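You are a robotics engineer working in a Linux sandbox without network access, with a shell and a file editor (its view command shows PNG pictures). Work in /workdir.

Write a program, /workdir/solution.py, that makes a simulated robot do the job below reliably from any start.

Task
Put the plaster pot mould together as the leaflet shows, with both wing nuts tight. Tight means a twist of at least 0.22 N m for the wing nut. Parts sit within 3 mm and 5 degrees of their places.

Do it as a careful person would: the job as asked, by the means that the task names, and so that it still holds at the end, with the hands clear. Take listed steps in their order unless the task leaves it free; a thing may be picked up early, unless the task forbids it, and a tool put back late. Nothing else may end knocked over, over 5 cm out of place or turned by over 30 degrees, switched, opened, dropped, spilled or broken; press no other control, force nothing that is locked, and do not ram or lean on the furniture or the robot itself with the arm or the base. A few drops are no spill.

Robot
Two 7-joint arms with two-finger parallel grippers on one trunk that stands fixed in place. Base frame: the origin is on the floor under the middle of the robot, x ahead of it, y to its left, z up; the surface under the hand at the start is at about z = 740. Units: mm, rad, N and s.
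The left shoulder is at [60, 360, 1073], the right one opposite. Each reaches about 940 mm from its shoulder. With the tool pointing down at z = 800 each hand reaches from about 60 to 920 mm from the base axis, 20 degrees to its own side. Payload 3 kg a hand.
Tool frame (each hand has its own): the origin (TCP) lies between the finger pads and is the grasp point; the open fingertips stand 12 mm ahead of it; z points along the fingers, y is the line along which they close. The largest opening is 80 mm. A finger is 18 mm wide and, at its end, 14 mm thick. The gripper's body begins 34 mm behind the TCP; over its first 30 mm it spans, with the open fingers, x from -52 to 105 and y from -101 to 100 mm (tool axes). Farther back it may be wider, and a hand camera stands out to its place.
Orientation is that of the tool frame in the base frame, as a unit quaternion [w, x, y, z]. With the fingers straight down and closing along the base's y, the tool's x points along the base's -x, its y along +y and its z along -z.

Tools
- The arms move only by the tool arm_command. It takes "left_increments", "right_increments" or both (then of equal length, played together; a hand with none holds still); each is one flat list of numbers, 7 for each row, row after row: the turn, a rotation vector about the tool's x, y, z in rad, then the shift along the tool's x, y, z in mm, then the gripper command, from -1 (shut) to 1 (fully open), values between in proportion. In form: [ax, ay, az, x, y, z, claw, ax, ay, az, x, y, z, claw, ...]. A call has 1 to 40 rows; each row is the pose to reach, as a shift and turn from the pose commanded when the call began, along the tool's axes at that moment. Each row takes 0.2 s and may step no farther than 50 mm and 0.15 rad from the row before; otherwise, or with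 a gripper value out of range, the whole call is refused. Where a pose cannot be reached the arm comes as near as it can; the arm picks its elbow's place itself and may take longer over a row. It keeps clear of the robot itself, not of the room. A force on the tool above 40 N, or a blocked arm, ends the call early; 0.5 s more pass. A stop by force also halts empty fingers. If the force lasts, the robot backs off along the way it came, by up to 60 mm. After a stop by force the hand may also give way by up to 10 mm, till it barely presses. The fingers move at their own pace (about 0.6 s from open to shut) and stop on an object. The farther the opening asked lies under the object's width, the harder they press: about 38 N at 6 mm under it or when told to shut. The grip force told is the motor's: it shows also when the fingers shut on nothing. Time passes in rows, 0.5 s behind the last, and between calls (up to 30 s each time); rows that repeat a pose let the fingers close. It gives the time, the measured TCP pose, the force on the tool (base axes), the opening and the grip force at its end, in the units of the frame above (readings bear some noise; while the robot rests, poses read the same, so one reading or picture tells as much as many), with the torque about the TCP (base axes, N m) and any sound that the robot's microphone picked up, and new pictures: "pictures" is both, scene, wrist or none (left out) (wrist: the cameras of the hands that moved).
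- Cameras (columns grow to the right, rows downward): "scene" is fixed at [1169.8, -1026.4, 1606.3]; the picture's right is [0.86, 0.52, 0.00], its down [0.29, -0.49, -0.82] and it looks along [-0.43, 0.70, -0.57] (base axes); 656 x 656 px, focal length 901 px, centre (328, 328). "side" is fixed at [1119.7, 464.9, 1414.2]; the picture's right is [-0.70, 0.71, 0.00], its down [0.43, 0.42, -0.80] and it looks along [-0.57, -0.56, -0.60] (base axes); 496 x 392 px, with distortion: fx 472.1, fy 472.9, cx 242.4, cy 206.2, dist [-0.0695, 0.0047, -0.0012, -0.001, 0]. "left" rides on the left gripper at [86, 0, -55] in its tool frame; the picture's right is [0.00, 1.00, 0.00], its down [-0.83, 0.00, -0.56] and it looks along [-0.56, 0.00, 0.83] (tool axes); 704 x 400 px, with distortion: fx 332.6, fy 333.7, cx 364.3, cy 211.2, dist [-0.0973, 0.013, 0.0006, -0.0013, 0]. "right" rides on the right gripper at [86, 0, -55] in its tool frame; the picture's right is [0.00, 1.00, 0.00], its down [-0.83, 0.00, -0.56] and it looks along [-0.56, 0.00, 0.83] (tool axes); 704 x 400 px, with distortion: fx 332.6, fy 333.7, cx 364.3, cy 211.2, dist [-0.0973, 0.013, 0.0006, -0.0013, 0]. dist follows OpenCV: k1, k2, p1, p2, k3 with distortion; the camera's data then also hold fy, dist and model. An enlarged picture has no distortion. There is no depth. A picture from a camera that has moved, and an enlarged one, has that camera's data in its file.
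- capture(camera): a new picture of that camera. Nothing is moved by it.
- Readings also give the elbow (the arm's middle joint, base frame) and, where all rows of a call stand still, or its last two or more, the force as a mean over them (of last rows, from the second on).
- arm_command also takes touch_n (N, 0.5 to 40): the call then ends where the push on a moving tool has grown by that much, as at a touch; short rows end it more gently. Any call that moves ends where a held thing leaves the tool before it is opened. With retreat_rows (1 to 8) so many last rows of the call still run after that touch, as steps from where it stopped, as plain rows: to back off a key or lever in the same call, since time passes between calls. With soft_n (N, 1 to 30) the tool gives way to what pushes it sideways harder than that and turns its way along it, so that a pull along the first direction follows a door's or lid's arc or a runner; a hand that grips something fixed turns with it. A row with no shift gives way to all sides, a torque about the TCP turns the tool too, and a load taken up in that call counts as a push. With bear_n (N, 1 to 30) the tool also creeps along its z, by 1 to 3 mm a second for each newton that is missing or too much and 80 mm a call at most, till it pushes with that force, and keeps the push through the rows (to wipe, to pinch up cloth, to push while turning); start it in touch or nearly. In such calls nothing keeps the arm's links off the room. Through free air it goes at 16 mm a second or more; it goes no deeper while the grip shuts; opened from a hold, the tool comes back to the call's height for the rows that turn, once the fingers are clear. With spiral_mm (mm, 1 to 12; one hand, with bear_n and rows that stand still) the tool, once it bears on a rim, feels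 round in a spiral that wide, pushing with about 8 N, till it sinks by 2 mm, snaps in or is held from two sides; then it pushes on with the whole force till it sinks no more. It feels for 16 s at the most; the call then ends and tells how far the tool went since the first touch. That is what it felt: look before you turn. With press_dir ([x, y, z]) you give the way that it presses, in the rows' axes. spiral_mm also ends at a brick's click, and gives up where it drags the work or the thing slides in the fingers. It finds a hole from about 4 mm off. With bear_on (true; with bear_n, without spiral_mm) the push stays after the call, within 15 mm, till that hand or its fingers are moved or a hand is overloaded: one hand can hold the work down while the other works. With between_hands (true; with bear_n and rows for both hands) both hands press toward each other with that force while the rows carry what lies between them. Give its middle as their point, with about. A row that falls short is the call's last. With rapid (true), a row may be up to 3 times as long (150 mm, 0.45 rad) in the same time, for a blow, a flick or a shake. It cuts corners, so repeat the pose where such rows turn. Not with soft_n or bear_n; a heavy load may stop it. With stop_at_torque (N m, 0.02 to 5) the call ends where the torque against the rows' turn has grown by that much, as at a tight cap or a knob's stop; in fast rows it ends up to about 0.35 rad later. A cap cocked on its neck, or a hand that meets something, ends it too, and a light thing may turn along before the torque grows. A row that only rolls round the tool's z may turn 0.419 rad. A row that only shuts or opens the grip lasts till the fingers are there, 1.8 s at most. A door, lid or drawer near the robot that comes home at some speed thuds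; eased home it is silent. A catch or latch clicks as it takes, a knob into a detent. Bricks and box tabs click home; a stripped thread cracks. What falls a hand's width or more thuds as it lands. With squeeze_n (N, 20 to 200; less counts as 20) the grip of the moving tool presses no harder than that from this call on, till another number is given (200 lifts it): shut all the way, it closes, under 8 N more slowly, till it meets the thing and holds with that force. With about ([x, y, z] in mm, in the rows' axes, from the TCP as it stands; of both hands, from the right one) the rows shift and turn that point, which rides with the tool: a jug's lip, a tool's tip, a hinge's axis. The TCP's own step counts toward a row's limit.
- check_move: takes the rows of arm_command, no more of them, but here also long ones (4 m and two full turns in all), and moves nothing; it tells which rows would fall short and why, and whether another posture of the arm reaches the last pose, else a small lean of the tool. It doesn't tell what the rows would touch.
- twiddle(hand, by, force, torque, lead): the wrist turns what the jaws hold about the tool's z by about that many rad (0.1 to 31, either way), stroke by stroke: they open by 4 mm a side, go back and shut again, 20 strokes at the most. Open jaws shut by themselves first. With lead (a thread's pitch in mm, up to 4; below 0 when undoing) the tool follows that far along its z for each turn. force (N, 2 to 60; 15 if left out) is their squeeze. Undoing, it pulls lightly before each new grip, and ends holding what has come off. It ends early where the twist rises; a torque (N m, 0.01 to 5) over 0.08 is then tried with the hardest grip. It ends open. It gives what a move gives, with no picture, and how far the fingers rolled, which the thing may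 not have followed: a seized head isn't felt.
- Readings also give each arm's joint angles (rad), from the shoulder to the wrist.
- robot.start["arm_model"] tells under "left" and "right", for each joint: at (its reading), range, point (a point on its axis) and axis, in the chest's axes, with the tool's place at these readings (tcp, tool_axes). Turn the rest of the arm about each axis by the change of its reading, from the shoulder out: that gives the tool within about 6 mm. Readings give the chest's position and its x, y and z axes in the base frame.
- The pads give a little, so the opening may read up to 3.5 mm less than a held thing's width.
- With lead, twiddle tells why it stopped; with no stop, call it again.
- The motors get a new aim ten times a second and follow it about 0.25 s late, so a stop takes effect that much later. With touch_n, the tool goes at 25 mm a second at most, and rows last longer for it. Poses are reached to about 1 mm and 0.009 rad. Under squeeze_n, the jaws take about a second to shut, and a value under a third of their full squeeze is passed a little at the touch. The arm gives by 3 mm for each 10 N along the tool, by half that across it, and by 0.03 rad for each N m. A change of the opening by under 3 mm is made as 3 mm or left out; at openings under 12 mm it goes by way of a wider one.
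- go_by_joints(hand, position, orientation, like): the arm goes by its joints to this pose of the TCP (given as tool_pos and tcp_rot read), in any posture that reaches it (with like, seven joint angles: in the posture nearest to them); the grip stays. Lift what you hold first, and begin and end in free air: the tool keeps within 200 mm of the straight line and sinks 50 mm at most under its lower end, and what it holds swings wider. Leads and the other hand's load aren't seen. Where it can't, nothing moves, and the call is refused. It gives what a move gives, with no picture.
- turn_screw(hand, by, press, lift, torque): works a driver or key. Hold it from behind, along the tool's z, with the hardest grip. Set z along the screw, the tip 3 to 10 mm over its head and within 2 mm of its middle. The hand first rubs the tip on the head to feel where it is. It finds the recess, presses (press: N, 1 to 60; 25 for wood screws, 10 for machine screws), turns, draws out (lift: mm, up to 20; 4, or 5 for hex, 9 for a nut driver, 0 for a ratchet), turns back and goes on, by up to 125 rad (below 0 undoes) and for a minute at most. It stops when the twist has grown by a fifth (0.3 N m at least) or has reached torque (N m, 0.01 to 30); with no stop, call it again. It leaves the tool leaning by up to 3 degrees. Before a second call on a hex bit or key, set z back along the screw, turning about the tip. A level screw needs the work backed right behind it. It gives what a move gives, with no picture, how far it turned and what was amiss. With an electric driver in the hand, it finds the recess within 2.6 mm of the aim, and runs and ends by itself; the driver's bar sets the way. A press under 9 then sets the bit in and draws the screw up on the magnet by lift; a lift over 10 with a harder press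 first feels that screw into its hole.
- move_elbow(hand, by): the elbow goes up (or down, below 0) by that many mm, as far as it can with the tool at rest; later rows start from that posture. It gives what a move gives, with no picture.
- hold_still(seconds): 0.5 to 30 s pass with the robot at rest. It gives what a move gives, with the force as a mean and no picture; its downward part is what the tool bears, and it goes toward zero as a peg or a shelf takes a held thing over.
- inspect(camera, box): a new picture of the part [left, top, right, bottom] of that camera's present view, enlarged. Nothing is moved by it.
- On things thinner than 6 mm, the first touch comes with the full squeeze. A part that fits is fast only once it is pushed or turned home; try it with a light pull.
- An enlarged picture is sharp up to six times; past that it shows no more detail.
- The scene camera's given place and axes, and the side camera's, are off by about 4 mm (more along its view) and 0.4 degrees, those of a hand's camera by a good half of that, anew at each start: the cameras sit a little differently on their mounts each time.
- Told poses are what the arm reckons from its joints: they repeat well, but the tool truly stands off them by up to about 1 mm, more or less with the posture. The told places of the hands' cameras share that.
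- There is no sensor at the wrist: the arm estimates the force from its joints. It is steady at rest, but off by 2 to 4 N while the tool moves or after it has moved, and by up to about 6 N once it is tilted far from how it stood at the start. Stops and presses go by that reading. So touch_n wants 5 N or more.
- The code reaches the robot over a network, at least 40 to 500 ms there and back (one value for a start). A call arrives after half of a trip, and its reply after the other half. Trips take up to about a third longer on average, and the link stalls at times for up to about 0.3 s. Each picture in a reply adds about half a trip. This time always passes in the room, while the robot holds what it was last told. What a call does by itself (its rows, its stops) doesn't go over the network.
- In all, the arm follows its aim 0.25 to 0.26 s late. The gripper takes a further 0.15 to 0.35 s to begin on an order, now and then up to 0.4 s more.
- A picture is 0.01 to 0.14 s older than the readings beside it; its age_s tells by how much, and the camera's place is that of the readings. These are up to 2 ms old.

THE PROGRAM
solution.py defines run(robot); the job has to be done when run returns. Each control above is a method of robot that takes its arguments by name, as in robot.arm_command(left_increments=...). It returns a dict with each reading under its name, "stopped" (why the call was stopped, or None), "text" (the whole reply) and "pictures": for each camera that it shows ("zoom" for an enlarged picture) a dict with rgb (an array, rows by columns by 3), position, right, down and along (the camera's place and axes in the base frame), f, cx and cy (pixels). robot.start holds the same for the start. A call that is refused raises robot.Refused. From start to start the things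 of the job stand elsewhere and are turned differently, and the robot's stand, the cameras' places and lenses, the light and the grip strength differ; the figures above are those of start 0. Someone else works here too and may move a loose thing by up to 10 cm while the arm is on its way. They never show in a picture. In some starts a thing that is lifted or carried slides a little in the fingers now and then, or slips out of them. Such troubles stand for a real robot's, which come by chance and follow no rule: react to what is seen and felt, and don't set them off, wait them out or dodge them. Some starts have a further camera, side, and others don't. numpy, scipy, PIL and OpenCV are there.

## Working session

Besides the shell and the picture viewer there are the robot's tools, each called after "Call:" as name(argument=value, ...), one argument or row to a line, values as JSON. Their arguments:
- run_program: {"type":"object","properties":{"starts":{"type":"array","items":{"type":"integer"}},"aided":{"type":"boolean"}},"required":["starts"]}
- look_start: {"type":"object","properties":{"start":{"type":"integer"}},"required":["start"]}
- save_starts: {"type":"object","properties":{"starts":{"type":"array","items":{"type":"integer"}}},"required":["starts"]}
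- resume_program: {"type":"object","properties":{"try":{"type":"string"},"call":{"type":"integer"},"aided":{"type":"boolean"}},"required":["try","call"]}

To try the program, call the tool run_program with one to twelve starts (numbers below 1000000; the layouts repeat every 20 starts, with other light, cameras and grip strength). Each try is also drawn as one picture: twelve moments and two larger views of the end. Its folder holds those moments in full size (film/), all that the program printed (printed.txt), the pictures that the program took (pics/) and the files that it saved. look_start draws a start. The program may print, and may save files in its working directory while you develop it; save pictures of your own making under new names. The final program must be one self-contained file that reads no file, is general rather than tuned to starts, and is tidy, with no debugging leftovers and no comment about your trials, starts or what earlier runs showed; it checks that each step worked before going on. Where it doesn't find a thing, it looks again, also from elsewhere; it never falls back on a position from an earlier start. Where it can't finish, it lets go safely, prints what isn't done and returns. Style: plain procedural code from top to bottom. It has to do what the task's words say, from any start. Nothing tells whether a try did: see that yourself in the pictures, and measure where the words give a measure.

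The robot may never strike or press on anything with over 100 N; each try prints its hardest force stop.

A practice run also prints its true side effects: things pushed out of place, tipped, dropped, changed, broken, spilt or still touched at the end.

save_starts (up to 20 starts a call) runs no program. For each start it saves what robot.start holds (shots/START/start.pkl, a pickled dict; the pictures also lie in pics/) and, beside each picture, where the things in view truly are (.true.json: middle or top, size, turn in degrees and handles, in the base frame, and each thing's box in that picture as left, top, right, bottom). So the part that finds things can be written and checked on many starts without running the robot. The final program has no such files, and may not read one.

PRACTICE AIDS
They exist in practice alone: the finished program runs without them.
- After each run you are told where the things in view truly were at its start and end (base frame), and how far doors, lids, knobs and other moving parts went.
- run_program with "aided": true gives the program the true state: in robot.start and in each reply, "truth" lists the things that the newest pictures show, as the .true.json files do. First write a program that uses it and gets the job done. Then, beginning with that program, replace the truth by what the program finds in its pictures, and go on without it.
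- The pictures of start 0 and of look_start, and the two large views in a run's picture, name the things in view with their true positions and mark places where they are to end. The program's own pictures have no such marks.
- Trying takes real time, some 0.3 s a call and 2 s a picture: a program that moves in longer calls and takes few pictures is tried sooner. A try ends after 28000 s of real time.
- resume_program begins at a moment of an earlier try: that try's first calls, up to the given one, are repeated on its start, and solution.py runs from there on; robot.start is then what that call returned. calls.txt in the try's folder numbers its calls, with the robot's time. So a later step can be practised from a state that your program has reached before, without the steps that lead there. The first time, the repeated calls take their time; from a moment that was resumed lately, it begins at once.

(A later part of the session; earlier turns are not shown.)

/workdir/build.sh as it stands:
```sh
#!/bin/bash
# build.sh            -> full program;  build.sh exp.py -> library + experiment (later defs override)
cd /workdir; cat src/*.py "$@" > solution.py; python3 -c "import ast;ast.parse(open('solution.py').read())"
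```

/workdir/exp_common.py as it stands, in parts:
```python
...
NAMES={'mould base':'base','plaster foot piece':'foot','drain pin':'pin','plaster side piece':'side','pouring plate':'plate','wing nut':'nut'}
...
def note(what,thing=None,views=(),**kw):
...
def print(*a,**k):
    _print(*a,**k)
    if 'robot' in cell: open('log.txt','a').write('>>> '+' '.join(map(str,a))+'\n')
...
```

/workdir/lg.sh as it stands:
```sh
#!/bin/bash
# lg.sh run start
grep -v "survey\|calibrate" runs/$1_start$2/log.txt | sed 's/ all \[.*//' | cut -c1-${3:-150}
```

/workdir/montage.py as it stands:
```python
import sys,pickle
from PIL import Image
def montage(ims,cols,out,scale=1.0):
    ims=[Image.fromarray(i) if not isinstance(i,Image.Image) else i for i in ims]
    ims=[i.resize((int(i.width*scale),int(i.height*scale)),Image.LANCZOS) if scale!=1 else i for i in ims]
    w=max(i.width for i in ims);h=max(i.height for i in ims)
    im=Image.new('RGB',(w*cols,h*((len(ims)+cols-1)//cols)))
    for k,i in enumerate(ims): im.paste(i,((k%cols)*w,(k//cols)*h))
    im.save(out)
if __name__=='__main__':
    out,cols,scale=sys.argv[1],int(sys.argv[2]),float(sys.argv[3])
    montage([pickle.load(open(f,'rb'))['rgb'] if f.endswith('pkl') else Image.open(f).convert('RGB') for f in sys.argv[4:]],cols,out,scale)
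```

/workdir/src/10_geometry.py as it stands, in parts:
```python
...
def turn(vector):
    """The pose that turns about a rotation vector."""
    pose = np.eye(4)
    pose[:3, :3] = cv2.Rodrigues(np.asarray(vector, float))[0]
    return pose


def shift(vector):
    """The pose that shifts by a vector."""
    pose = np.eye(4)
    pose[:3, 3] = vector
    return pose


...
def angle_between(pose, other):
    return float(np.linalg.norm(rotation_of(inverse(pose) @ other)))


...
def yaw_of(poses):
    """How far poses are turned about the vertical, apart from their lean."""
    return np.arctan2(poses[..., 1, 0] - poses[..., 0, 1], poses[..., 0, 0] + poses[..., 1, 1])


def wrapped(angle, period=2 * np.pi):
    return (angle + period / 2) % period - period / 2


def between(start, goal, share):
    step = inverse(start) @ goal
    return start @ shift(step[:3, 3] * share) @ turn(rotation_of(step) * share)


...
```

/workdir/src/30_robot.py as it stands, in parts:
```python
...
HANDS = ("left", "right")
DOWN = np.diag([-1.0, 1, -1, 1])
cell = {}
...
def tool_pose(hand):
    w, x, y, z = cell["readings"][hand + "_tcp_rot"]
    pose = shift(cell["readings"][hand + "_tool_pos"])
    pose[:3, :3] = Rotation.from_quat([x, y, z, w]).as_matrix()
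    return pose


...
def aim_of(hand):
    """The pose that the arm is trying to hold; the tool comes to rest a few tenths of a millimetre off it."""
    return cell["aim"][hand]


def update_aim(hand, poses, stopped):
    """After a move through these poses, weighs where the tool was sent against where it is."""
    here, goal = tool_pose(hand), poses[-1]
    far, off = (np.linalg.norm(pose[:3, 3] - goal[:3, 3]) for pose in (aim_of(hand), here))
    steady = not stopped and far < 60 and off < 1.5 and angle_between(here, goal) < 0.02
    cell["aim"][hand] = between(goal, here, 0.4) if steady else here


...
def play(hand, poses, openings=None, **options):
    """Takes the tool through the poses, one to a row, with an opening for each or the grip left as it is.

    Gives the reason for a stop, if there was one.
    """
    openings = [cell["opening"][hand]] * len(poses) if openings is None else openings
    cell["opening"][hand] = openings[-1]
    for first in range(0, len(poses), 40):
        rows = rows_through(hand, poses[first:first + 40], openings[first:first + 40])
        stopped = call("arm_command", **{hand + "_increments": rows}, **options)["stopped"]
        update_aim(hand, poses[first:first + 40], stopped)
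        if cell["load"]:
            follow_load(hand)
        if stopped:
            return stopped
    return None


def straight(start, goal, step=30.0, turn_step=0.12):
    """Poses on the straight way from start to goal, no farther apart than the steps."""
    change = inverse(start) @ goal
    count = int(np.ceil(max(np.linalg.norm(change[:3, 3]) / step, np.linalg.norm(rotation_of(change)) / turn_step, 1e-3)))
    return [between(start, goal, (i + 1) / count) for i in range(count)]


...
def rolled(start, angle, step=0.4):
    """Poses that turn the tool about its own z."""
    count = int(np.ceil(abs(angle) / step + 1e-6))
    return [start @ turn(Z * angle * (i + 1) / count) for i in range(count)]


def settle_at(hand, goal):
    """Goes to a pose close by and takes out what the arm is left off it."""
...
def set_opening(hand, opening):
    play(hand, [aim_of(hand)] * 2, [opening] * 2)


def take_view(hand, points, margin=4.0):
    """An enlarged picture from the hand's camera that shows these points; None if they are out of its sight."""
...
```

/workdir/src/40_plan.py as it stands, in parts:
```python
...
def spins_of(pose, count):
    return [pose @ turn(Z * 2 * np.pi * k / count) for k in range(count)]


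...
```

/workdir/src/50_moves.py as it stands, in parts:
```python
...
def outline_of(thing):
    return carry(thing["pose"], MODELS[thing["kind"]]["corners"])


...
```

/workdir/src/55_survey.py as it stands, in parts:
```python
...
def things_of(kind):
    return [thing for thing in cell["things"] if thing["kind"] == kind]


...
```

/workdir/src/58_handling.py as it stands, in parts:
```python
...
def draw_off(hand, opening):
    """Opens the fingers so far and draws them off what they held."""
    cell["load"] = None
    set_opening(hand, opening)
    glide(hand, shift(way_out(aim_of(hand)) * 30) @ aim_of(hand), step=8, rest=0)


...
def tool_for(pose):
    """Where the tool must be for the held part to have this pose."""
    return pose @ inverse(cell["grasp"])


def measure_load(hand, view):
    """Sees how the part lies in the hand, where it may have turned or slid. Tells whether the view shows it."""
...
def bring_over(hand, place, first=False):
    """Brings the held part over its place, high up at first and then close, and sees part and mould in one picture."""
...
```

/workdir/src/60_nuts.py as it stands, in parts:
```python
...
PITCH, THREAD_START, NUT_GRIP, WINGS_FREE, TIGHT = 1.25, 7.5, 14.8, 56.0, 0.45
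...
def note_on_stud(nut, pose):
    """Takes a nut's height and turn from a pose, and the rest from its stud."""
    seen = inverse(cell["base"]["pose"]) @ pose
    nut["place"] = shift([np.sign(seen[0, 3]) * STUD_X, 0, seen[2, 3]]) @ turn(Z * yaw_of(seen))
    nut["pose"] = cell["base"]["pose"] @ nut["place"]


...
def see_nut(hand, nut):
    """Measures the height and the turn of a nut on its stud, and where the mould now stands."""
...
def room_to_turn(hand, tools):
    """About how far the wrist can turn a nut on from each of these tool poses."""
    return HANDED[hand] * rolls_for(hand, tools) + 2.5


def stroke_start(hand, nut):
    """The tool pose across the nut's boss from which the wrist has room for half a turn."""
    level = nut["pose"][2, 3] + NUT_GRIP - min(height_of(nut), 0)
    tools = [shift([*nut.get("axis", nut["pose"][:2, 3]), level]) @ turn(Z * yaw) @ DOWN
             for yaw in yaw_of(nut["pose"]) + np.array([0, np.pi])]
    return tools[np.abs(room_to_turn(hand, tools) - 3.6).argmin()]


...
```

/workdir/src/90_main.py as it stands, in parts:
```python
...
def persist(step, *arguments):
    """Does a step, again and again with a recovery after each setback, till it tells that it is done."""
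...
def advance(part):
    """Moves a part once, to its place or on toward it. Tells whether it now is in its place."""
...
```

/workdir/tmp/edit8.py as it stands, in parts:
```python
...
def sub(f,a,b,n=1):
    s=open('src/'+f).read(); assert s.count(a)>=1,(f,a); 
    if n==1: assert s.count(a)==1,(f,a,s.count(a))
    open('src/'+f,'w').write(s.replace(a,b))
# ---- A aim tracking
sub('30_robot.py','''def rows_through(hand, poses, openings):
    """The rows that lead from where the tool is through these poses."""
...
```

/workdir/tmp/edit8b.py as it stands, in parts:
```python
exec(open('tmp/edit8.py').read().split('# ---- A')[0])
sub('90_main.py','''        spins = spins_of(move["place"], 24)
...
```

```bash
cd /workdir; ls runs/026_start8 | grep -v "^n[0-9]\|^state"; ls runs/026_start8/pics | tail -5; ls runs/026_start8/film; ./lg.sh 026 8 190 | awk '/t3[0-9][0-9]/' | head -30;  ./lg.sh 026 12 190 | awk '/t5[0-9][0-9]|t6[0-3][0-9]/' | head -50
```

```text
calls.txt
film
film.png
log.txt
pics
printed.txt
solution.py
trace.txt
475_zoom.png
478_zoom.json
478_zoom.png
481_zoom.json
481_zoom.png
00_0s.png
01_24s.png
02_81s.png
03_127s.png
04_162s.png
05_204s.png
06_263s.png
07_328s.png
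08_411s.png
09_567s.png
10_704s.png
11_864s.png
74 t300 gripped p [820.3 334.5 793.9] F [0.7 0.2 2.1] Tz -0.01 gap 13.3 short 0.44 width 14.5
   TRUE t306 side+1 (707.0, 15.0, 884.0, 1) rel [  0.4  17.7 144.2]
75 t306 refit side [702.72 27.79 856.47] yaw -160.6 lean 0.8 q 0.77 by [ 0.56 0.08 -0.43]
76 t306 mould base [701.96 30.84 739.28] yaw -160.2 lean 0.0 q 0.84 by [ 0.63 -0.57 -0.47]
   TRUE t309 side+1 (708.0, 14.0, 822.0, 0) rel [ 0.  17.9 82.7]
77 t309 refit side [703.46 26.98 795.53] yaw -160.1 lean 0.3 q 0.83 by [-0.09 -0.04 0.01]
78 t309 mould base [702.12 30.87 739.12] yaw -160.3 lean 0.1 q 0.71 by [ 0.15 0.03 -0.16]
79 t315 touch p [687.3 1.7 826.6] F [ 1.4 -0.2 4.1] Tz -0.02 gap 13.3 off [ 0.34 -0. -0.07]
   TRUE t324 side+1 (707.0, 18.0, 808.0, 0) rel [-0.3 13.9 68.9]
80 t328 refit side [702.02 30.91 781.32] yaw -160.0 lean 0.2 q 0.75 by [-0.38 -0. 0.27]
81 t328 mould base [701.72 31.14 739.38] yaw -160.1 lean 0.2 q 0.74 by [-0.4 0.28 0.26]
82 t328 sits side [702.02 30.91 781.32] yaw -160.0 lean 0.2 off [-0.11 0.2 -0.06] share 0.1
83 t328 checkpoint advance calls 185
84 t341 close plate [ 823.97 -215. 760.3 ] yaw -94.3 lean 0.1 merit 1.74 shown 0.9
85 t341 plan r w58 g[15. 0. 14.] pitch 0>0 roll -0.5>1.0 FINAL [702. 31. 827.] lean 0
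86 t347 refit plate [ 823.44 -215.15 760.58] yaw -94.4 lean 0.1 q 0.84 by [-0.52 -0.14 -1.15]
87 t352 gripped p [ 822.3 -230.2 776.4] F [1.4 0.9 0.8] Tz 0.22 gap 57.6 short 0.19 width 58
88 t356 refit plate [722.65 -25.66 871.62] yaw -159.7 lean 0.4 q 0.87 by [ 0.34 0.18 -0.13]
89 t356 mould base [701.48 31.21 739.78] yaw -160.3 lean 0.0 q 0.74 by [-0.24 0.07 0.4 ]
   TRUE t359 plate (702.0, 31.0, 865.0, 0) rel [ -0.5   0.3 125.2]
90 t359 refit plate [701.88 30.99 858.15] yaw -160.6 lean 0.3 q 0.87 by [-0.02 0.02 -0.01]
91 t359 mould base [701.49 31.54 739.97] yaw -160.0 lean 0.0 q 0.53 by [0.02 0.33 0.19]
92 t365 touch p [686.5 26.2 843.4] F [1.4 0.5 4. ] Tz 0.05 gap 57.6 off [-0.45 0.05 -0.5 ]
   TRUE t370 plate (701.0, 31.0, 834.0, 0) rel [ 0.6  0.4 94. ]
93 t374 refit plate [700.76 31.1 827.61] yaw -159.8 lean 0.1 q 0.89 by [-0.25 -0.52 0.14]
94 t374 mould base [701.23 31.55 739.74] yaw -159.9 lean 0.1 q 0.66 by [-0.26 0.01 -0.23]
95 t374 sits plate [700.76 31.1 827.61] yaw -159.8 lean 0.1 off [ 0.61 0.12 -0.13] share 0.28
96 t374 checkpoint screw_on calls 212
97 t381 close nut [ 648.44 -132.41 748.14] yaw -17.0 lean 0.1 merit 1.15 shown 0.67
98 t381 plan r w19 g[ 0. 0. 15.] pitch -0>0 roll 1.5>1.3 FINAL [626. 4. 847.] lean 0
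   TRUE t501 nut+1 (677.0, -80.0, 893.0, 0) rel [ 79.6  -0.6 153.5]
107 t501 refit nut [677.09 -79.82 881.22] yaw 14.9 lean 0.7 q 0.67 by [-0.26 -0.16 -0.35]
108 t501 mould base [656.84 -2.75 739.26] yaw -75.3 lean 0.0 q 0.83 by [ 0.05 0.13 -0.36]
   TRUE t504 nut+1 (677.0, -80.0, 867.0, 0) rel [ 79.8  -0.2 127.8]
109 t504 refit nut [677.19 -80. 855.94] yaw 14.9 lean 0.2 q 0.65 by [0.03 0.03 0.02]
110 t504 mould base [656.87 -2.68 739.25] yaw -75.3 lean 0.0 q 0.83 by [ 0.03 0.07 -0.01]
111 t510 touch p [677.2 -80.3 861.9] F [-0.3 -0.5 -2.1] Tz 0.10 gap 17.1 off [-0.15 -0.26 0.61]
112 t515 thread nut [676.81 -79.99 846.54] yaw 106.6 lean 0.9 p [676.7 -79.6 861.1] F [-0.8 -0.9 2.3] Tz 0.15 gap 16.8 high -0.18 s None
   TRUE t515 nut+1 (677.0, -80.0, 858.0, 0) rel [ 79.9  -0.1 118.8]
113 t515 refit nut [676.69 -79.65 846.24] yaw 108.3 lean 0.6 q 0.61 by [-0.12 0.34 -0.3 ]
114 t518 mould base [657.01 -3. 739.37] yaw -75.4 lean 0.2 q 0.8 by [ 0.15 -0.31 0.12]
115 t518 nut nut [676.92 -80.41 845.75] yaw 108.5 lean 0.2 q 0.63 n 5 high 6.4 off [-0.58 -0.06] lag 0.01
116 t526 stroke p [677.8 -79.9 857.9] F [-4.7 -1.9 3.3] Tz -0.09 gap 17.4 turned 3.14 high 5.77 s None e [0.3 0.46]
117 t526 mould base [657.32 -3.1 739.45] yaw -75.0 lean 0.1 q 0.75 by [ 0.31 -0.1 0.08]
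118 t526 nut nut [677.92 -80.25 845.29] yaw -71.0 lean 0.1 q 0.62 n 5 high 5.82 off [-0.35 0.01] lag -0.0
119 t538 stroke p [677.9 -80.8 856.4] F [-1.4 0.9 -3.6] Tz -0.13 gap 17.4 turned 3.15 high 5.19 s None e [ 0.4 -0.44]
120 t547 stroke p [677.9 -81.6 859.5] F [-1.3 -2.5 0.1] Tz -0.26 gap 16.8 turned 3.15 high 4.56 s None e [ 0.4 -1.24]
121 t555 stroke p [677.3 -82. 858.3] F [-0.6 -3.7 -1. ] Tz -0.11 gap 17.1 turned 3.14 high 3.94 s None e [-0.2 -1.64]
   TRUE t555 pin-1 (655.0, 22.0, 792.0, 25) rel [-24.8   4.1  52.6]
122 t555 mould base [656.24 -3.44 739.33] yaw -74.9 lean 0.3 q 0.77 by [-1.08 -0.34 -0.11]
123 t555 nut nut [676.88 -80.76 843.62] yaw 108.6 lean 0.3 q 0.63 n 5 high 4.24 off [-0.71 -0.29] lag 0.01
124 t564 stroke p [677.8 -82.4 857.6] F [-0.3 -5.1 0.3] Tz 0.08 gap 17.1 turned 3.15 high 3.61 s None e [ 0.3 -2.04]
125 t573 stroke p [676.8 -82.2 856.8] F [-0.5 -1.9 -0.4] Tz 0.08 gap 17.1 turned 3.15 high 2.99 s None e [-0.7 -1.84]
126 t582 stroke p [678. -82.9 856.3] F [ 2.6 -2.9 -1. ] Tz -0.13 gap 17.1 turned 3.15 high 2.36 s None e [ 0.5 -2.54]
   TRUE t582 pin+1 (663.0, -27.0, 785.0, 0) rel [24.5  0.1 45.7]
127 t582 mould base [656.74 -3.97 739.18] yaw -74.8 lean 0.1 q 0.81 by [ 0.5 -0.53 -0.16]
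128 t582 nut nut [677.44 -81.21 841.77] yaw -72.2 lean 0.1 q 0.63 n 5 high 2.47 off [-0.44 -0.24] lag 0.0
129 t591 stroke p [677.3 -82.5 855.4] F [-1.8 -3. 0.1] Tz 0.11 gap 17.1 turned 3.15 high 1.84 s None e [-0.2 -2.14]
130 t600 stroke p [678.5 -82.2 856.6] F [-1.1 -6.7 0. ] Tz -0.01 gap 16.8 turned 3.14 high 1.22 s None e [ 1. -1.84]
131 t609 stroke p [677.9 -79. 855.6] F [ 1.3 -3.5 -2. ] Tz 0.03 gap 16.8 turned 2.1 high 0.8 s None e [0.4 1.36]
   TRUE t609 base (655.0, -1.0, 794.0, 0) rel [-3.2 -1.  54.8]
   TRUE t609 foot (655.0, -1.0, 774.0, 0) rel [-3.3 -1.  34.8]
   TRUE t609 pin+1 (661.0, -24.0, 785.0, 0) rel [20.5 -1.2 45.8]
   TRUE t609 side+1 (670.0, 3.0, 808.0, 0) rel [-3.2 14.5 68.9]
   TRUE t609 pin-1 (654.0, 25.0, 792.0, 26) rel [-28.6   4.8  52.9]
   TRUE t609 side-1 (642.0, -4.0, 808.0, 0) rel [ -3.7 -14.4  68.8]
   TRUE t609 plate (656.0, 0.0, 834.0, 0) rel [-3.9  0.1 94.8]
   TRUE t609 nut+1 (675.0, -78.0, 852.0, 0) rel [ 76.4  -2.  112.7]
132 t609 mould base [655.82 -0.31 739.41] yaw -75.4 lean 0.1 q 0.79 by [-0.92 3.67 0.24]
133 t609 nut nut [675.54 -78.42 839.87] yaw 167.1 lean 0.3 q 0.63 n 5 high 0.46 off [-0.31 -0.65] lag 0.01
134 t614 checkpoint screw_on calls 278
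135 t622 close nut [ 629.57 -378.12 748.51] yaw -10.9 lean 96.7 merit 1.21 shown 0.66
136 t622 unreachable right [ 626.52 -395.55 757.38]
137 t622 unreachable right [ 626.33 -396.52 759.13]
138 t622 unreachable right [ 626.71 -394.59 755.64]
139 t622 unreachable right [ 626.62 -395.03 759.85]
140 t622 unreachable right [ 595.06 -328.77 771.36]
141 t622 unreachable right [ 590. -330.13 771.36]
142 t622 unreachable right [ 590. -326.72 769.27]
143 t622 unreachable right [ 590. -328.42 770.32]
```

```bash
cd /workdir; awk '$2>="t509" && $2<"t612" && length($2)==6' runs/026_start12/trace.txt | sed 's/arm_command//; s/ T\[[^]]*\]//' | cut -c1-170
```

```text
239 t509.5  right n3 {'touch_n': 7.0} p[677.2 -80.3 861.9] q[-0.07  0.74  0.58  1.68 -0.52  0.87 -2.67] F[-0.3 -0.5 -2.1] gap17.1 stopped in row 3 (right hand): the force
240 t515.1  right n24 {'bear_n': 4} p[676.7 -79.6 861.1] q[ 0.65  0.66 -0.26  1.69  0.21  0.81  1.59] F[-0.8 -0.9  2.3] gap16.8  
242 t518.2  right n2  p[676.7 -79.6 861.1] q[ 0.65  0.66 -0.26  1.69  0.21  0.81  1.59] F[ 1.9 -0.6 -1.9] gap56.0  
244 t523.4  right n12  p[678.  -80.6 858.5] q[ 0.13  0.68  0.34  1.69 -0.29  0.82 -1.3 ] F[ 0.2 -0.4 -0.2] gap17.4  
245 t526.4  right n8 {'bear_n': 4} p[677.8 -79.9 857.9] q[ 0.63  0.67 -0.23  1.69  0.2   0.81  1.55] F[-4.7 -1.9  3.3] gap17.4  
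247 t529.1  right n2  p[677.7 -79.9 857.9] q[ 0.63  0.67 -0.23  1.69  0.2   0.81  1.55] F[-1.2 -1.  -2.5] gap56.6  
248 t534.4  right n12  p[678.1 -80.9 856.5] q[ 0.12  0.69  0.35  1.68 -0.31  0.82 -1.3 ] F[-0.9 -1.8 -1. ] gap17.4  
249 t537.6  right n8  p[677.9 -80.8 856.4] q[ 0.61  0.67 -0.21  1.69  0.19  0.8   1.55] F[-1.4  0.9 -3.6] gap17.4  
250 t540.0  right n2  p[678.  -80.7 857.1] q[ 0.61  0.67 -0.21  1.69  0.19  0.81  1.55] F[-0.7  0.5  0. ] gap56.6  
251 t544.3  right n12  p[677.6 -80.4 859.8] q[ 0.11  0.69  0.36  1.68 -0.31  0.84 -1.28] F[-0.5 -0.2 -2.1] gap16.8  
252 t546.8  right n8  p[677.9 -81.6 859.5] q[ 0.61  0.66 -0.21  1.69  0.18  0.81  1.57] F[-1.3 -2.5  0.1] gap16.8  
253 t548.5  right n2  p[677.7 -80.  859.4] q[ 0.61  0.66 -0.21  1.69  0.17  0.81  1.57] F[-0.3  0.6 -0.9] gap56.0  
254 t552.8  right n12  p[676.9 -80.5 858.8] q[ 0.13  0.68  0.34  1.68 -0.29  0.83 -1.29] F[ 1.1  0.  -1.2] gap17.1  
255 t555.2  right n8  p[677.3 -82.  858.3] q[ 0.62  0.67 -0.23  1.69  0.2   0.81  1.56] F[-0.6 -3.7 -1. ] gap17.1  
257 t557.6  right n2  p[677.4 -80.6 859.4] q[ 0.62  0.67 -0.23  1.69  0.19  0.81  1.56] F[-0.7 -1.2 -0.8] gap56.0  
258 t562.1  right n12  p[677.2 -80.1 858.2] q[ 0.12  0.69  0.36  1.68 -0.3   0.83 -1.29] F[0.8 0.6 0.1] gap17.1  
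259 t564.5  right n8  p[677.8 -82.4 857.6] q[ 0.61  0.67 -0.22  1.69  0.18  0.81  1.57] F[-0.3 -5.1  0.3] gap17.1  
260 t566.2  right n2  p[677.8 -79.5 858.6] q[ 0.62  0.67 -0.22  1.69  0.18  0.81  1.57] F[-0.7 -1.3 -0.1] gap56.0  
261 t570.6  right n12  p[676.9 -80.6 857.1] q[ 0.1   0.69  0.37  1.68 -0.31  0.83 -1.28] F[ 0.6 -1.2 -1.6] gap17.1  
262 t573.1  right n8  p[676.8 -82.2 856.8] q[ 0.61  0.66 -0.21  1.7   0.18  0.8   1.58] F[-0.5 -1.9 -0.4] gap17.1  
263 t574.8  right n2  p[676.8 -80.8 857.6] q[ 0.61  0.66 -0.21  1.69  0.18  0.81  1.58] F[ 0.2  0.3 -1.5] gap56.0  
264 t579.3  right n12  p[677.5 -80.5 856.9] q[ 0.12  0.69  0.35  1.68 -0.3   0.83 -1.28] F[-2.   0.4 -1.7] gap17.1  
265 t581.8  right n8  p[678.  -82.9 856.3] q[ 0.62  0.67 -0.22  1.69  0.19  0.81  1.57] F[ 2.6 -2.9 -1. ] gap17.1  
267 t584.1  right n2  p[678.1 -80.8 857.3] q[ 0.62  0.67 -0.22  1.68  0.19  0.81  1.57] F[ 1.  -0.6 -0.3] gap56.0  
268 t588.4  right n12  p[677.2 -80.3 856.1] q[ 0.11  0.69  0.36  1.69 -0.32  0.82 -1.27] F[-0.1 -0.4 -0.6] gap17.1  
269 t590.9  right n8  p[677.3 -82.5 855.4] q[ 0.61  0.67 -0.21  1.7   0.18  0.8   1.58] F[-1.8 -3.   0.1] gap17.1  
270 t593.1  right n2  p[677.4 -82.6 855.5] q[ 0.61  0.67 -0.21  1.7   0.18  0.8   1.58] F[-1.6  2.   0. ] gap56.0  
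271 t597.6  right n12  p[676.8 -77.3 856.7] q[ 0.1   0.7   0.37  1.68 -0.32  0.83 -1.26] F[-3.2  0.6  0.2] gap16.8  
272 t600.1  right n8  p[678.5 -82.2 856.6] q[ 0.6   0.67 -0.21  1.68  0.18  0.81  1.58] F[-1.1 -6.7  0. ] gap16.8  
273 t602.4  right n2  p[678.5 -82.2 856.6] q[ 0.6   0.67 -0.21  1.68  0.18  0.81  1.58] F[ 0.4  0.2 -1. ] gap55.7  
274 t606.9  right n12  p[676.  -75.9 855.8] q[ 0.1   0.7   0.38  1.68 -0.33  0.83 -1.25] F[-3.4 -1.3 -1.7] gap16.8  
275 t609.0  right n6  p[677.9 -79.  855.6] q[ 0.44  0.66 -0.01  1.69  0.01  0.79  0.65] F[ 1.3 -3.5 -2. ] gap16.8  
```

```bash
cd /workdir; python3 -c "
import json;print(json.load(open('runs/026_start8/pics/478_zoom.json')).keys())"; cd runs/026_start8; ls n093* n102* n104* n108* n111* n116* | grep jpg; cd ../..; python3 montage.py tmp/m.png 3 0.75 runs/026_start8/n090_0*.jpg runs/026_start8/n093_[01]*.jpg runs/026_start8/n102*.jpg runs/026_start8/n104*.jpg runs/026_start8/n108*.jpg runs/026_start8/n111*.jpg runs/026_start8/n116*.jpg
```

```text
dict_keys(['position', 'right', 'down', 'along', 'f', 'cx', 'cy', 'age_s'])
n093_0_plate.jpg
n093_1_plate.jpg
n102_0_base.jpg
n104_0_base.jpg
n108_0_base.jpg
n111_0_base.jpg
n116_0_base.jpg
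```

View /workdir/tmp/m.png

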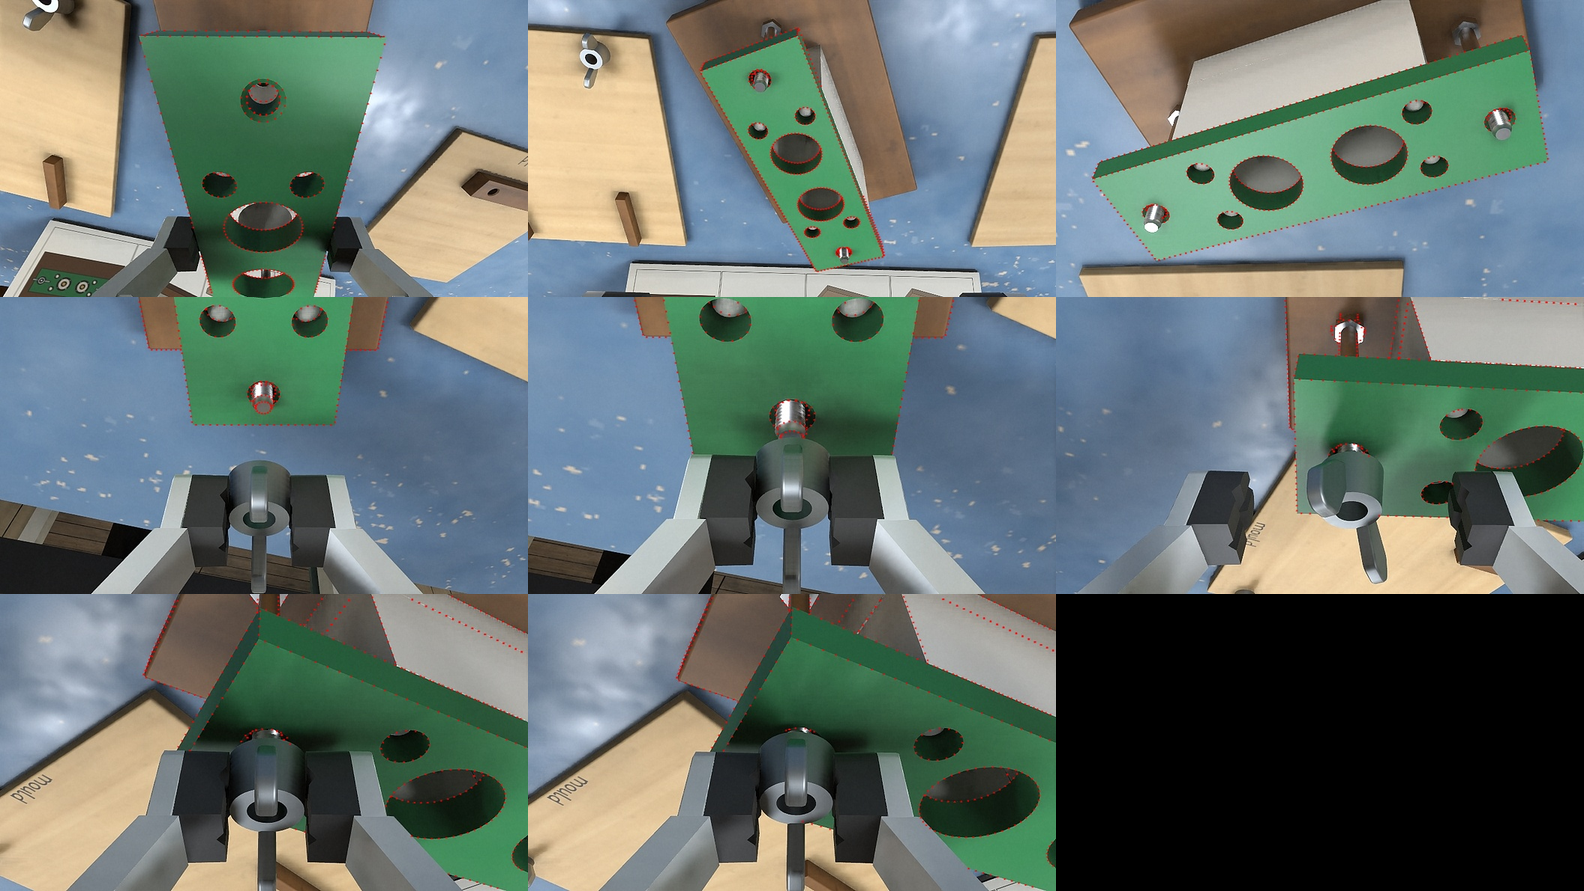

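```bash
cd /workdir; for n in 1 2 3 6 7 10 12 13; do echo == $n $(grep "sits plate\|thread nut\|checkpoint tighten" runs/026_start$n/log.txt | awk '{print $2,$3}' | tr '\n' ' '); grep "TRUE.* pin" runs/026_start$n/log.txt | awk '{gsub(/[(),]/,""); if ($6<800) print $2,$3,$4,$5,$6,$7}' | tr '\n' ';'; echo; done; head -c 1500 runs/026_start8/calls.txt; sed -n 225,245p runs/026_start8/calls.txt | cut -c1-200
```

```text
== 1 t350 sits t388 thread t521 thread t599 checkpoint
t164 pin-1 630.0 -25.0 785.0 0;t209 pin+1 630.0 23.0 785.0 0;t754 pin-1 628.0 -24.0 785.0 0;
== 2 t503 sits t667 thread t1001 thread t1088 checkpoint
t297 pin+1 654.0 176.0 785.0 0;t340 pin-1 607.0 164.0 785.0 0;t1084 pin+1 656.0 177.0 785.0 0;t1084 pin-1 609.0 166.0 785.0 0;
== 3 t364 sits t407 thread t645 thread t738 checkpoint
t169 pin+1 620.0 22.0 785.0 0;t218 pin-1 665.0 39.0 785.0 0;t682 pin-1 667.0 38.0 785.0 0;t682 pin+1 622.0 21.0 785.0 0;
== 6 t347 sits t388 thread
t169 pin+1 625.0 128.0 785.0 0;t208 pin-1 672.0 140.0 785.0 0;t431 pin-1 667.0 140.0 785.0 0;t431 pin+1 620.0 131.0 785.0 0;t463 pin+1 667.0 140.0 785.0 0;t463 pin-1 620.0 131.0 785.0 0;
== 7 t360 sits t397 thread t570 thread t662 checkpoint
t167 pin+1 645.0 93.0 785.0 0;t219 pin-1 690.0 77.0 785.0 0;t778 pin+1 644.0 95.0 785.0 0;
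== 10 t480 sits t557 thread t695 thread t787 checkpoint t982 checkpoint
t262 pin-1 652.0 36.0 785.0 0;t318 pin+1 700.0 31.0 785.0 0;t741 pin-1 655.0 35.0 785.0 0;t741 pin+1 703.0 28.0 785.0 0;
== 12 t471 sits t515 thread t749 thread t846 checkpoint t1130 checkpoint
t219 pin-1 650.0 21.0 785.0 0;t290 pin+1 662.0 -25.0 785.0 0;t555 pin-1 655.0 22.0 792.0 25;t582 pin+1 663.0 -27.0 785.0 0;t609 pin+1 661.0 -24.0 785.0 0;t609 pin-1 654.0 25.0 792.0 26;t798 pin+1 659.0 -23.0 785.0 0;t825 pin-1 652.0 26.0 792.0 27;t1003 pin+1 659.0 -21.0 785.0 0;t1003 pin-1 653.0 28.0 792.0 26;t1130 pin+1 661.0 -19.0 785.0 0;t1130 pin-1 657.0 31.0 792.0 26;
== 13 t532 sits t581 thread
t199 pin-1 577.0 -3.0 785.0 0;t357 pin+1 624.0 -15.0 785.0 0;t648 pin+1 626.0 -16.0 785.0 0;t648 pin-1 579.0 -4.0 785.0 0;t675 pin+1 624.0 -15.0 785.0 0;
1 2.8 s arm_command
2 5.6 s arm_command
3 5.7 s inspect
4 5.8 s inspect
5 8.1 s arm_command
6 8.2 s inspect
7 10.4 s arm_command
8 10.5 s inspect
9 12.5 s arm_command
10 12.6 s inspect
11 15.6 s arm_command
12 15.6 s inspect
13 17.7 s arm_command
14 17.7 s inspect
15 20.0 s arm_command
16 20.1 s inspect
17 23.5 s arm_command
18 26.0 s arm_command
19 26.0 s inspect
20 26.1 s inspect
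21 28.5 s arm_command
22 28.6 s inspect
23 30.8 s arm_command
24 30.9 s inspect
25 32.9 s arm_command
26 32.9 s inspect
27 35.9 s arm_command
28 36.0 s inspect
29 38.0 s arm_command
30 38.0 s inspect
31 40.3 s arm_command
32 40.3 s inspect
33 72.9 s arm_command
34 73.0 s inspect
35 77.0 s arm_command
36 77.0 s inspect
37 81.4 s arm_command
38 86.0 s arm_command
39 88.6 s arm_command
40 89.9 s arm_command
41 92.9 s arm_command
42 94.2 s arm_command
43 95.6 s arm_command
44 99.1 s arm_command
45 99.1 s inspect
46 103.1 s arm_command
47 103.2 s inspect
48 106.0 s arm_command
49 106.0 s inspect
50 110.0 s arm_command
51 110.1 s inspect
52 112.5 s check_move
53 112.5 s check_move
54 115.8 s arm_command
55 115.8 s inspect
56 117.0 s arm_command
57 119.4 s arm_command
58 120.8 s arm_command
59 121.9 s arm_command
60 127.1 s arm_command
61 127.2 s inspect
62 129.8 s arm_command
63 130.8 s arm_command
64 131.8 s arm_command
65 131.8 s inspect
66 133.1 s arm_command
67 134.0 s arm_command
68 135.8 s arm_command
69 137.2 s arm_command
70 138.6 s arm_command
71 145.4 s arm_command
72 145.5 s inspect
73 149.5 s225 396.4 s arm_command
226 404.2 s arm_command
227 404.3 s inspect
228 406.2 s arm_command
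229 407.2 s arm_command
230 407.3 s inspect
231 408.5 s arm_command
232 409.4 s arm_command
233 410.9 s arm_command
234 412.2 s arm_command
235 417.6 s arm_command
236 417.6 s inspect
237 419.8 s arm_command
238 419.8 s inspect
239 424.5 s arm_command
240 427.2 s arm_command
241 427.3 s inspect
242 429.4 s arm_command
243 433.6 s arm_command
244 435.7 s arm_command
245 437.1 s arm_command
```

```bash
cd /workdir; cat >> exp_common.py <<'E'
def xload(robot,f):
    st=pickle.load(open(f,'rb')); lens=st.pop('lens'); cell.update(st); cell.update(robot=robot,readings=dict(robot.start),grips={},moulds={},clutter=st['clutter'].astype(np.float32)); cell['base']=things_of('base')[0]
    robot.start['pictures']=lens; cell['readings'].update(robot.hold_still(seconds=.5))
E
cat > exp_pop.py <<'E'
_call2=call
def poll(tag):
    tr=cell['robot'].inspect(camera='scene',box=[0,0,656,656]).get('truth') or []
    s=' '.join('%s%s/%d/%d'%(NAMES[t['name']][0],tuple(int(c) for c in t['centre']),t['yaw'],t['tilt']) for t in tr if NAMES.get(t['name']) in('pin','base'))
    open('pop.txt','a').write('%d t%.0f %s %s\n'%(cell['calls'],cell['readings']['t'],tag,s if s!=cell.get('last') else '=')); cell['last']=s
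def call(control,**a):
    r=_call2(control,**a)
    if control!='inspect' and min(np.linalg.norm(tool_pose(h)[:3,3]-cell['base']['pose'][:3,3]) for h in HANDS)<175:
        import inspect as I
        poll('/'.join(f.function for f in I.stack()[2:4]))
    return r
def run(robot):
    xload(robot,'/workdir/runs/026_start8/state096.pkl'); poll('start')
    robot.hold_still(seconds=10); poll('still')
    for nut in things_of('nut'): persist(screw_on,nut)
E
./build.sh exp_common.py exp_pop.py
```

```text
(no output)
```

Call:
resume_program(
  try="026_start8",
  call=212,
  aided=true,
)

```text
start 8: the program ran to its end; ended at 679 s after 233 calls; force stops 0; side effects: none; picture: runs/027_start8/film.png
truly, at the start (base frame, mm): mould base middle [741.0, 43.0, 794.0], turned -161.0 degrees; plaster foot piece middle [748.0, 308.0, 763.0], turned -88.0 degrees; drain pin middle [640.0, 236.0, 764.0], turned -131.0 degrees; plaster side piece middle [828.0, 311.0, 775.0], turned 92.0 degrees; drain pin middle [627.0, 336.0, 755.0], turned 165.0 degrees; plaster side piece middle [706.0, -145.0, 775.0], turned 86.0 degrees; pouring plate middle [823.0, -215.0, 767.0], turned -94.0 degrees; wing nut middle [648.0, -133.0, 760.0], turned -17.0 degrees; wing nut middle [654.0, -301.0, 760.0], turned -111.0 degrees; ware board middle [749.0, -210.0, 750.0], turned -94.0 degrees; tea towel middle [733.0, -504.0, 758.0], its own corners [[726.0, -490.0, 741.0], [680.0, -596.0, 745.0], [689.0, -589.0, 754.0], [842.0, -428.0, 741.0]], 30% lying open; ware board middle [753.0, 308.0, 752.0], turned -88.0 degrees
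truly, at the end (base frame, mm): mould base middle [700.0, 31.0, 794.0], turned -160.0 degrees; plaster foot piece middle [700.0, 31.0, 774.0], turned 20.0 degrees; drain pin middle [723.0, 39.0, 785.0], turned -125.0 degrees; plaster side piece middle [705.0, 17.0, 808.0], turned -160.0 degrees; drain pin middle [678.0, 23.0, 785.0], turned -108.0 degrees; plaster side piece middle [695.0, 45.0, 808.0], turned 20.0 degrees; pouring plate middle [700.0, 31.0, 834.0], turned -160.0 degrees; wing nut middle [625.0, 4.0, 851.0], turned -66.0 degrees; wing nut middle [775.0, 58.0, 852.0], turned -27.0 degrees; leaflet middle [1016.0, 23.0, 873.0], turned -92.0 degrees; ware board middle [753.0, 308.0, 752.0], turned -88.0 degrees; ware board middle [749.0, -210.0, 750.0], turned -94.0 degrees; pink mailer left inner wall middle [510.0, -693.0, 741.0], turned to 0.0 degrees (shut 90.0, open 0.0); pink mailer left wall top middle [510.0, -728.0, 741.0], turned to 0.0 degrees (shut 90.0, open 0.0); tea towel middle [733.0, -504.0, 758.0], its own corners [[726.0, -490.0, 741.0], [680.0, -596.0, 745.0], [689.0, -589.0, 754.0], [842.0, -428.0, 741.0]], 30% lying open; pink mailer left outer wall middle [510.0, -764.0, 741.0], turned to -0.0 degrees (shut 90.0, open 0.0)
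truly, parts that move: pink mailer left inner wall turns from 90 (shut) to 0 (open) degrees: 0 at the start, 0 to 0 on the way, 0 at the end; pink mailer left wall top turns from 90 (shut) to 0 (open) degrees: 0 at the start, 0 to 0 on the way, 0 at the end; pink mailer left outer wall turns from 90 (shut) to 0 (open) degrees: -0 at the start, -0 to -0 on the way, -0 at the end; pink mailer left front ear turns from 90 (shut) to 0 (open) degrees: -0 at the start, -0 to -0 on the way, -0 at the end
```

```bash
cd /workdir; grep -v "=$" runs/027_start8/pop.txt | cut -c1-140; wc -l runs/027_start8/pop.txt
```

```text
212 t376 start b(701, 31, 794)/-160/0 p(725, 40, 785)/-125/0 p(679, 23, 785)/-108/0
232 t422 glide/press_to b(701, 31, 794)/-160/0 p(724, 40, 785)/-125/0 p(679, 23, 785)/-108/0
242 t444 regrip/stroke b(701, 31, 794)/-160/0 p(724, 40, 785)/-125/0 p(679, 23, 785)/-107/0
243 t446 stroke/run_down b(701, 30, 794)/-159/0 p(724, 39, 785)/-125/0 p(679, 22, 785)/-107/0
249 t462 stroke/run_down b(701, 30, 794)/-160/0 p(724, 39, 785)/-125/0 p(678, 22, 785)/-107/0
255 t476 regrip/stroke b(701, 30, 794)/-160/0 p(724, 39, 785)/-125/0 p(679, 22, 785)/-107/0
258 t484 regrip/stroke b(701, 31, 794)/-160/0 p(724, 39, 785)/-125/0 p(679, 22, 785)/-107/0
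328 t607 regrip/stroke b(701, 30, 794)/-160/0 p(724, 38, 785)/-125/0 p(679, 22, 785)/-108/0
329 t610 stroke/run_down b(700, 30, 794)/-160/0 p(723, 39, 785)/-125/0 p(678, 22, 785)/-107/0
333 t619 stroke/run_down b(698, 31, 794)/-159/0 p(721, 39, 785)/-124/0 p(676, 22, 785)/-107/0
334 t620 set_opening/open_round_nut b(698, 31, 794)/-159/0 p(721, 40, 785)/-124/0 p(676, 22, 785)/-107/0
336 t627 stroke/run_down b(701, 31, 794)/-160/0 p(724, 39, 785)/-125/0 p(679, 23, 785)/-108/0
338 t632 regrip/stroke b(701, 31, 794)/-161/0 p(724, 39, 785)/-126/0 p(679, 23, 785)/-108/0
339 t634 stroke/run_down b(700, 31, 794)/-160/0 p(723, 39, 785)/-125/0 p(677, 23, 785)/-108/0
355 t674 regrip/stroke b(700, 31, 794)/-160/0 p(723, 39, 785)/-125/0 p(678, 23, 785)/-108/0
84 runs/027_start8/pop.txt
```

```bash
cd /workdir; cat > tmp/e.py <<'E'
exec(open('tmp/edit8.py').read().split('# ---- A')[0])
sub('30_robot.py','''    steady = not stopped and far < 60 and off < 1.5 and angle_between(here, goal) < 0.02
    cell["aim"][hand] = between(goal, here, 0.4) if steady else here
''','''    steady = not stopped and far < 60 and (off < 1.5 or angle_between(aim_of(hand), goal) > 0.5)
    cell["aim"][hand] = between(goal, here, 0.35) if steady else here
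''')
E
python3 tmp/e.py; cat > exp_pop.py <<'E'
_call2=call
def call(control,**a):
    r=_call2(control,**a)
    import inspect as I
    tr=r.get('truth') or []
    s=' '.join('%s%s/%d/%d'%(NAMES[t['name']][0],tuple(int(c) for c in t['centre']),t['yaw'],t['tilt']) for t in tr if NAMES.get(t['name']) in('pin','base','nut') and t['centre'][2]>780)
    open('pop.txt','a').write('%d t%.0f %s %s %s\n'%(cell['calls'],cell['readings']['t'],control[:3],'/'.join(f.function for f in I.stack()[2:4]),s if s!=cell.get('last') else '=')); cell['last']=s
    return r
def loose(hand,nut,angle,cage,lead):
    start=stroke_start(hand,nut)@turn(Z*lead); back=np.subtract(*room_to_turn(hand,[aim_of(hand),start])); here=aim_of(hand)
    way=[here,here,*straight(here,start@turn(-Z*back)),*rolled(start@turn(-Z*back),back),start]
    s=play(hand,way+[start]*2,[WINGS_FREE]*len(way)+[cage]*2); note('caged',hand=hand,s=s,e=tool_pose(hand)[:2,3]-nut['axis'])
    s=play(hand,rolled(aim_of(hand),angle)); note('rolled',hand=hand,s=s,e=tool_pose(hand)[:2,3]-nut['axis'])
    note_on_stud(nut,shift(nut['pose'][:3,3]-Z*.6)@turn(Z*(yaw_of(tool_pose(hand)@DOWN)+.5)))
    see_nut(hand,nut); note('slack',slack=wrapped(yaw_of(nut['pose'])-yaw_of(tool_pose(hand)@DOWN),np.pi))
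def start_thread(hand,place):
    nut, spins = cell["load"], spins_of(place, 24)
    place = spins[np.abs(room_to_turn(hand, [tool_for(cell["base"]["pose"] @ spin) for spin in spins]) - 4.7).argmin()]
    bring_over(hand, place, first=True); bring_over(hand, place)
    stud = cell["base"]["pose"] @ place
    settle_at(hand,tool_for(stud@shift(Z*3.5))); measure_load(hand, take_view(hand, outline_of(nut), margin=10))
    cell['load']=None; note_on_stud(nut,nut['pose']); nut['hand']=hand; nut.pop('axis',None)
    set_opening(hand,23); see_nut(hand,nut)
    play(hand,rolled(aim_of(hand),4.6,.3)); note_on_stud(nut,shift(nut['pose'][:3,3]-Z*.6)@turn(Z*(yaw_of(tool_pose(hand)@DOWN)+.5))); see_nut(hand,nut)
def run(robot):
    xload(robot,'/workdir/runs/026_start8/state096.pkl')
    for nut,cage in zip(things_of('nut'),(24,22)):
        advance(nut); hand=nut['hand']
        for k in range(4): loose(hand,nut,np.pi+.3,cage,.25)
        draw_off(hand,WINGS_FREE)
E
./build.sh exp_common.py exp_pop.py
```

```text
(no output)
```

Call:
resume_program(
  try="026_start8",
  call=212,
  aided=true,
)

```text
start 8: the program crashed; ended at 480 s after 59 calls; force stops 0; side effects: none; picture: runs/028_start8/film.png
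truly, at the start (base frame, mm): mould base middle [741.0, 43.0, 794.0], turned -161.0 degrees; plaster foot piece middle [748.0, 308.0, 763.0], turned -88.0 degrees; drain pin middle [640.0, 236.0, 764.0], turned -131.0 degrees; plaster side piece middle [828.0, 311.0, 775.0], turned 92.0 degrees; drain pin middle [627.0, 336.0, 755.0], turned 165.0 degrees; plaster side piece middle [706.0, -145.0, 775.0], turned 86.0 degrees; pouring plate middle [823.0, -215.0, 767.0], turned -94.0 degrees; wing nut middle [648.0, -133.0, 760.0], turned -17.0 degrees; wing nut middle [654.0, -301.0, 760.0], turned -111.0 degrees; ware board middle [749.0, -210.0, 750.0], turned -94.0 degrees; tea towel middle [733.0, -504.0, 758.0], its own corners [[726.0, -490.0, 741.0], [680.0, -596.0, 745.0], [689.0, -589.0, 754.0], [842.0, -428.0, 741.0]], 30% lying open; ware board middle [753.0, 308.0, 752.0], turned -88.0 degrees
truly, at the end (base frame, mm): mould base middle [701.0, 31.0, 794.0], turned -160.0 degrees; plaster foot piece middle [702.0, 31.0, 774.0], turned 20.0 degrees; plaster side piece middle [706.0, 17.0, 808.0], turned -160.0 degrees; plaster side piece middle [696.0, 45.0, 808.0], turned 20.0 degrees; pouring plate middle [701.0, 31.0, 834.0], turned -160.0 degrees; wing nut middle [626.0, 4.0, 855.0], turned 31.0 degrees; wing nut middle [490.0, -30.0, 751.0], turned -120.0 degrees; ware board middle [749.0, -210.0, 750.0], turned -94.0 degrees; ware board middle [753.0, 308.0, 752.0], turned -88.0 degrees
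truly, parts that move: pink mailer left inner wall turns from 90 (shut) to 0 (open) degrees: 0 at the start, 0 to 0 on the way, 0 at the end
Traceback (most recent call last):
  File "solution.py", line 1952, in run
    advance(nut); hand=nut['hand']
                       ~~~^^^^^^^^
KeyError: 'hand'
```

```bash
cd /workdir; cut -c1-150 runs/028_start8/pop.txt | sed -n 10,48p; ./lg.sh 028 8 170 | grep -v "mould base\|TRUE" | sed -n 6,40p
```

```text
224 t396 arm glide/take =
225 t404 arm travel/bring_over b(701, 31, 794)/-160/0 n(625, 3, 893)/-161/0
226 t404 ins bring_over/start_thread b(701, 31, 794)/-160/0 n(625, 3, 893)/-160/0
227 t406 arm glide/settle_at b(701, 31, 794)/-160/0 n(626, 3, 867)/-160/0
228 t406 ins bring_over/start_thread b(701, 31, 794)/-160/0 n(625, 3, 867)/-160/0
229 t407 arm glide/settle_at b(701, 31, 794)/-160/0 n(626, 3, 862)/-160/1
230 t407 ins start_thread/advance =
231 t409 arm set_opening/start_thread b(701, 31, 794)/-160/0 n(626, 4, 859)/-162/0
232 t409 ins see_nut/start_thread =
233 t413 arm start_thread/advance b(701, 31, 794)/-160/0 n(626, 4, 858)/-19/0
234 t413 ins see_nut/start_thread =
235 t418 arm loose/run =
236 t421 arm loose/run b(701, 31, 794)/-160/0 n(626, 4, 857)/174/0
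237 t421 ins see_nut/loose =
238 t426 arm loose/run =
239 t429 arm loose/run b(701, 31, 794)/-160/0 n(626, 4, 857)/7/0
240 t429 ins see_nut/loose =
241 t434 arm loose/run =
242 t437 arm loose/run b(701, 31, 794)/-160/0 n(626, 4, 856)/-161/0
243 t437 ins see_nut/loose =
244 t442 arm loose/run =
245 t444 arm loose/run b(701, 31, 794)/-160/0 n(626, 4, 855)/31/0
246 t444 ins see_nut/loose =
247 t446 arm set_opening/draw_off =
248 t447 arm glide/draw_off =
249 t451 arm travel/views_of =
250 t451 ins views_of/look_closely =
251 t455 arm travel/views_of =
252 t455 ins views_of/look_closely =
255 t460 arm travel/take =
256 t460 ins take/advance =
257 t462 arm glide/settle_at =
258 t463 arm glide/settle_at =
259 t465 arm glide/press_to =
260 t466 arm set_opening/take =
261 t468 arm glide/take =
262 t471 arm travel/set_down =
263 t471 ins set_down/advance =
264 t472 arm glide/settle_at =
102 t406 refit nut [625.78 3.39 855.69] yaw -160.2 lean 0.8 q 0.67 by [-0.25 -0.03 -0.14]
104 t407 refit nut [626.15 3.34 850.74] yaw -160.7 lean 0.9 q 0.67 by [ 0.06 -0.01 -0.03]
106 t409 nut nut [625.82 4.18 846.51] yaw -161.8 lean 0.5 q 0.62 n 53 high 7.18 off [-0.03 0.58] lag -0.02
108 t413 nut nut [626.22 4.27 845.87] yaw -18.2 lean 0.2 q 0.73 n 5 high 6.33 off [0.57 0.32] lag 0.27
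109 t418 caged p [626.1 3.8 859.8] F [ 1.7 -0.4 0.8] Tz 0.13 gap 23.8 s None e [0.24 0.18]
110 t421 rolled p [626.3 4. 860.7] F [2.8 1.4 1.4] Tz 0.06 gap 23.8 s None e [0.44 0.38]
112 t421 nut nut [626.4 4.19 845.3 ] yaw -5.4 lean 0.2 q 0.7 n 5 high 5.91 off [0.57 0.51] lag 0.28
113 t421 slack slack 0.77
114 t426 caged p [625.7 3.5 860.2] F [ 0.8 -0.8 2.4] Tz 0.05 gap 23.8 s None e [-0.16 -0.12]
115 t429 rolled p [625.5 4. 860.1] F [-0.6 1.2 1.7] Tz 0.07 gap 23.8 s None e [-0.36 0.38]
117 t429 nut nut [626.25 4.17 844.81] yaw 7.4 lean 0.2 q 0.7 n 5 high 5.61 off [0.45 0.66] lag 0.28
118 t429 slack slack 0.78
119 t434 caged p [626.1 3.3 859.2] F [ 1. -0.2 0.8] Tz 0.02 gap 23.8 s None e [ 0.24 -0.32]
120 t437 rolled p [625.4 3.5 859.5] F [-1.2 2.9 -0.1] Tz 0.06 gap 24.1 s None e [-0.46 -0.12]
122 t437 nut nut [626.08 4.32 844.11] yaw 19.0 lean 0.1 q 0.71 n 5 high 5.06 off [0.33 0.68] lag 0.26
123 t437 slack slack 0.76
124 t442 caged p [625.8 2.9 858.7] F [2. 0.9 2. ] Tz 0.01 gap 24.1 s None e [-0.06 -0.72]
125 t444 rolled p [625.6 3.4 858.6] F [ 0.3 -0.1 2.1] Tz 0.05 gap 24.1 s None e [-0.26 -0.22]
127 t444 nut nut [625.98 4.34 843.83] yaw 31.8 lean 0.2 q 0.69 n 5 high 4.54 off [0.13 0.68] lag 0.28
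128 t444 slack slack 0.78
129 t455 close nut [ 654.75 -300.64 748.6 ] yaw -111.1 lean 0.3 merit 1.12 shown 0.6
130 t455 plan r w19 g[ 0. 0. 15.] pitch 0>0 roll -0.3>0.4 stop [490. -30. 740.] lean 0
131 t460 refit nut [ 654.66 -300.2 748.32] yaw -111.8 lean 0.2 q 0.7 by [-0.08 0.44 0.2 ]
132 t466 gripped p [ 654.3 -300.2 762.7] F [-0.6 0. 1.5] Tz 0.06 gap 17.3 short 0.35 width 19.0
133 t471 refit nut [488.65 -30.58 765.25] yaw -118.7 lean 0.6 q 0.62 by [-0.38 -0.24 0.13]
134 t477 down nut [490.17 -29.49 739.65] yaw -119.8 lean 0.2 p [490.3 -29.2 753.9] F [ 0. -1.1 4.3] Tz 0.11 gap 17.3 short 2.71
```

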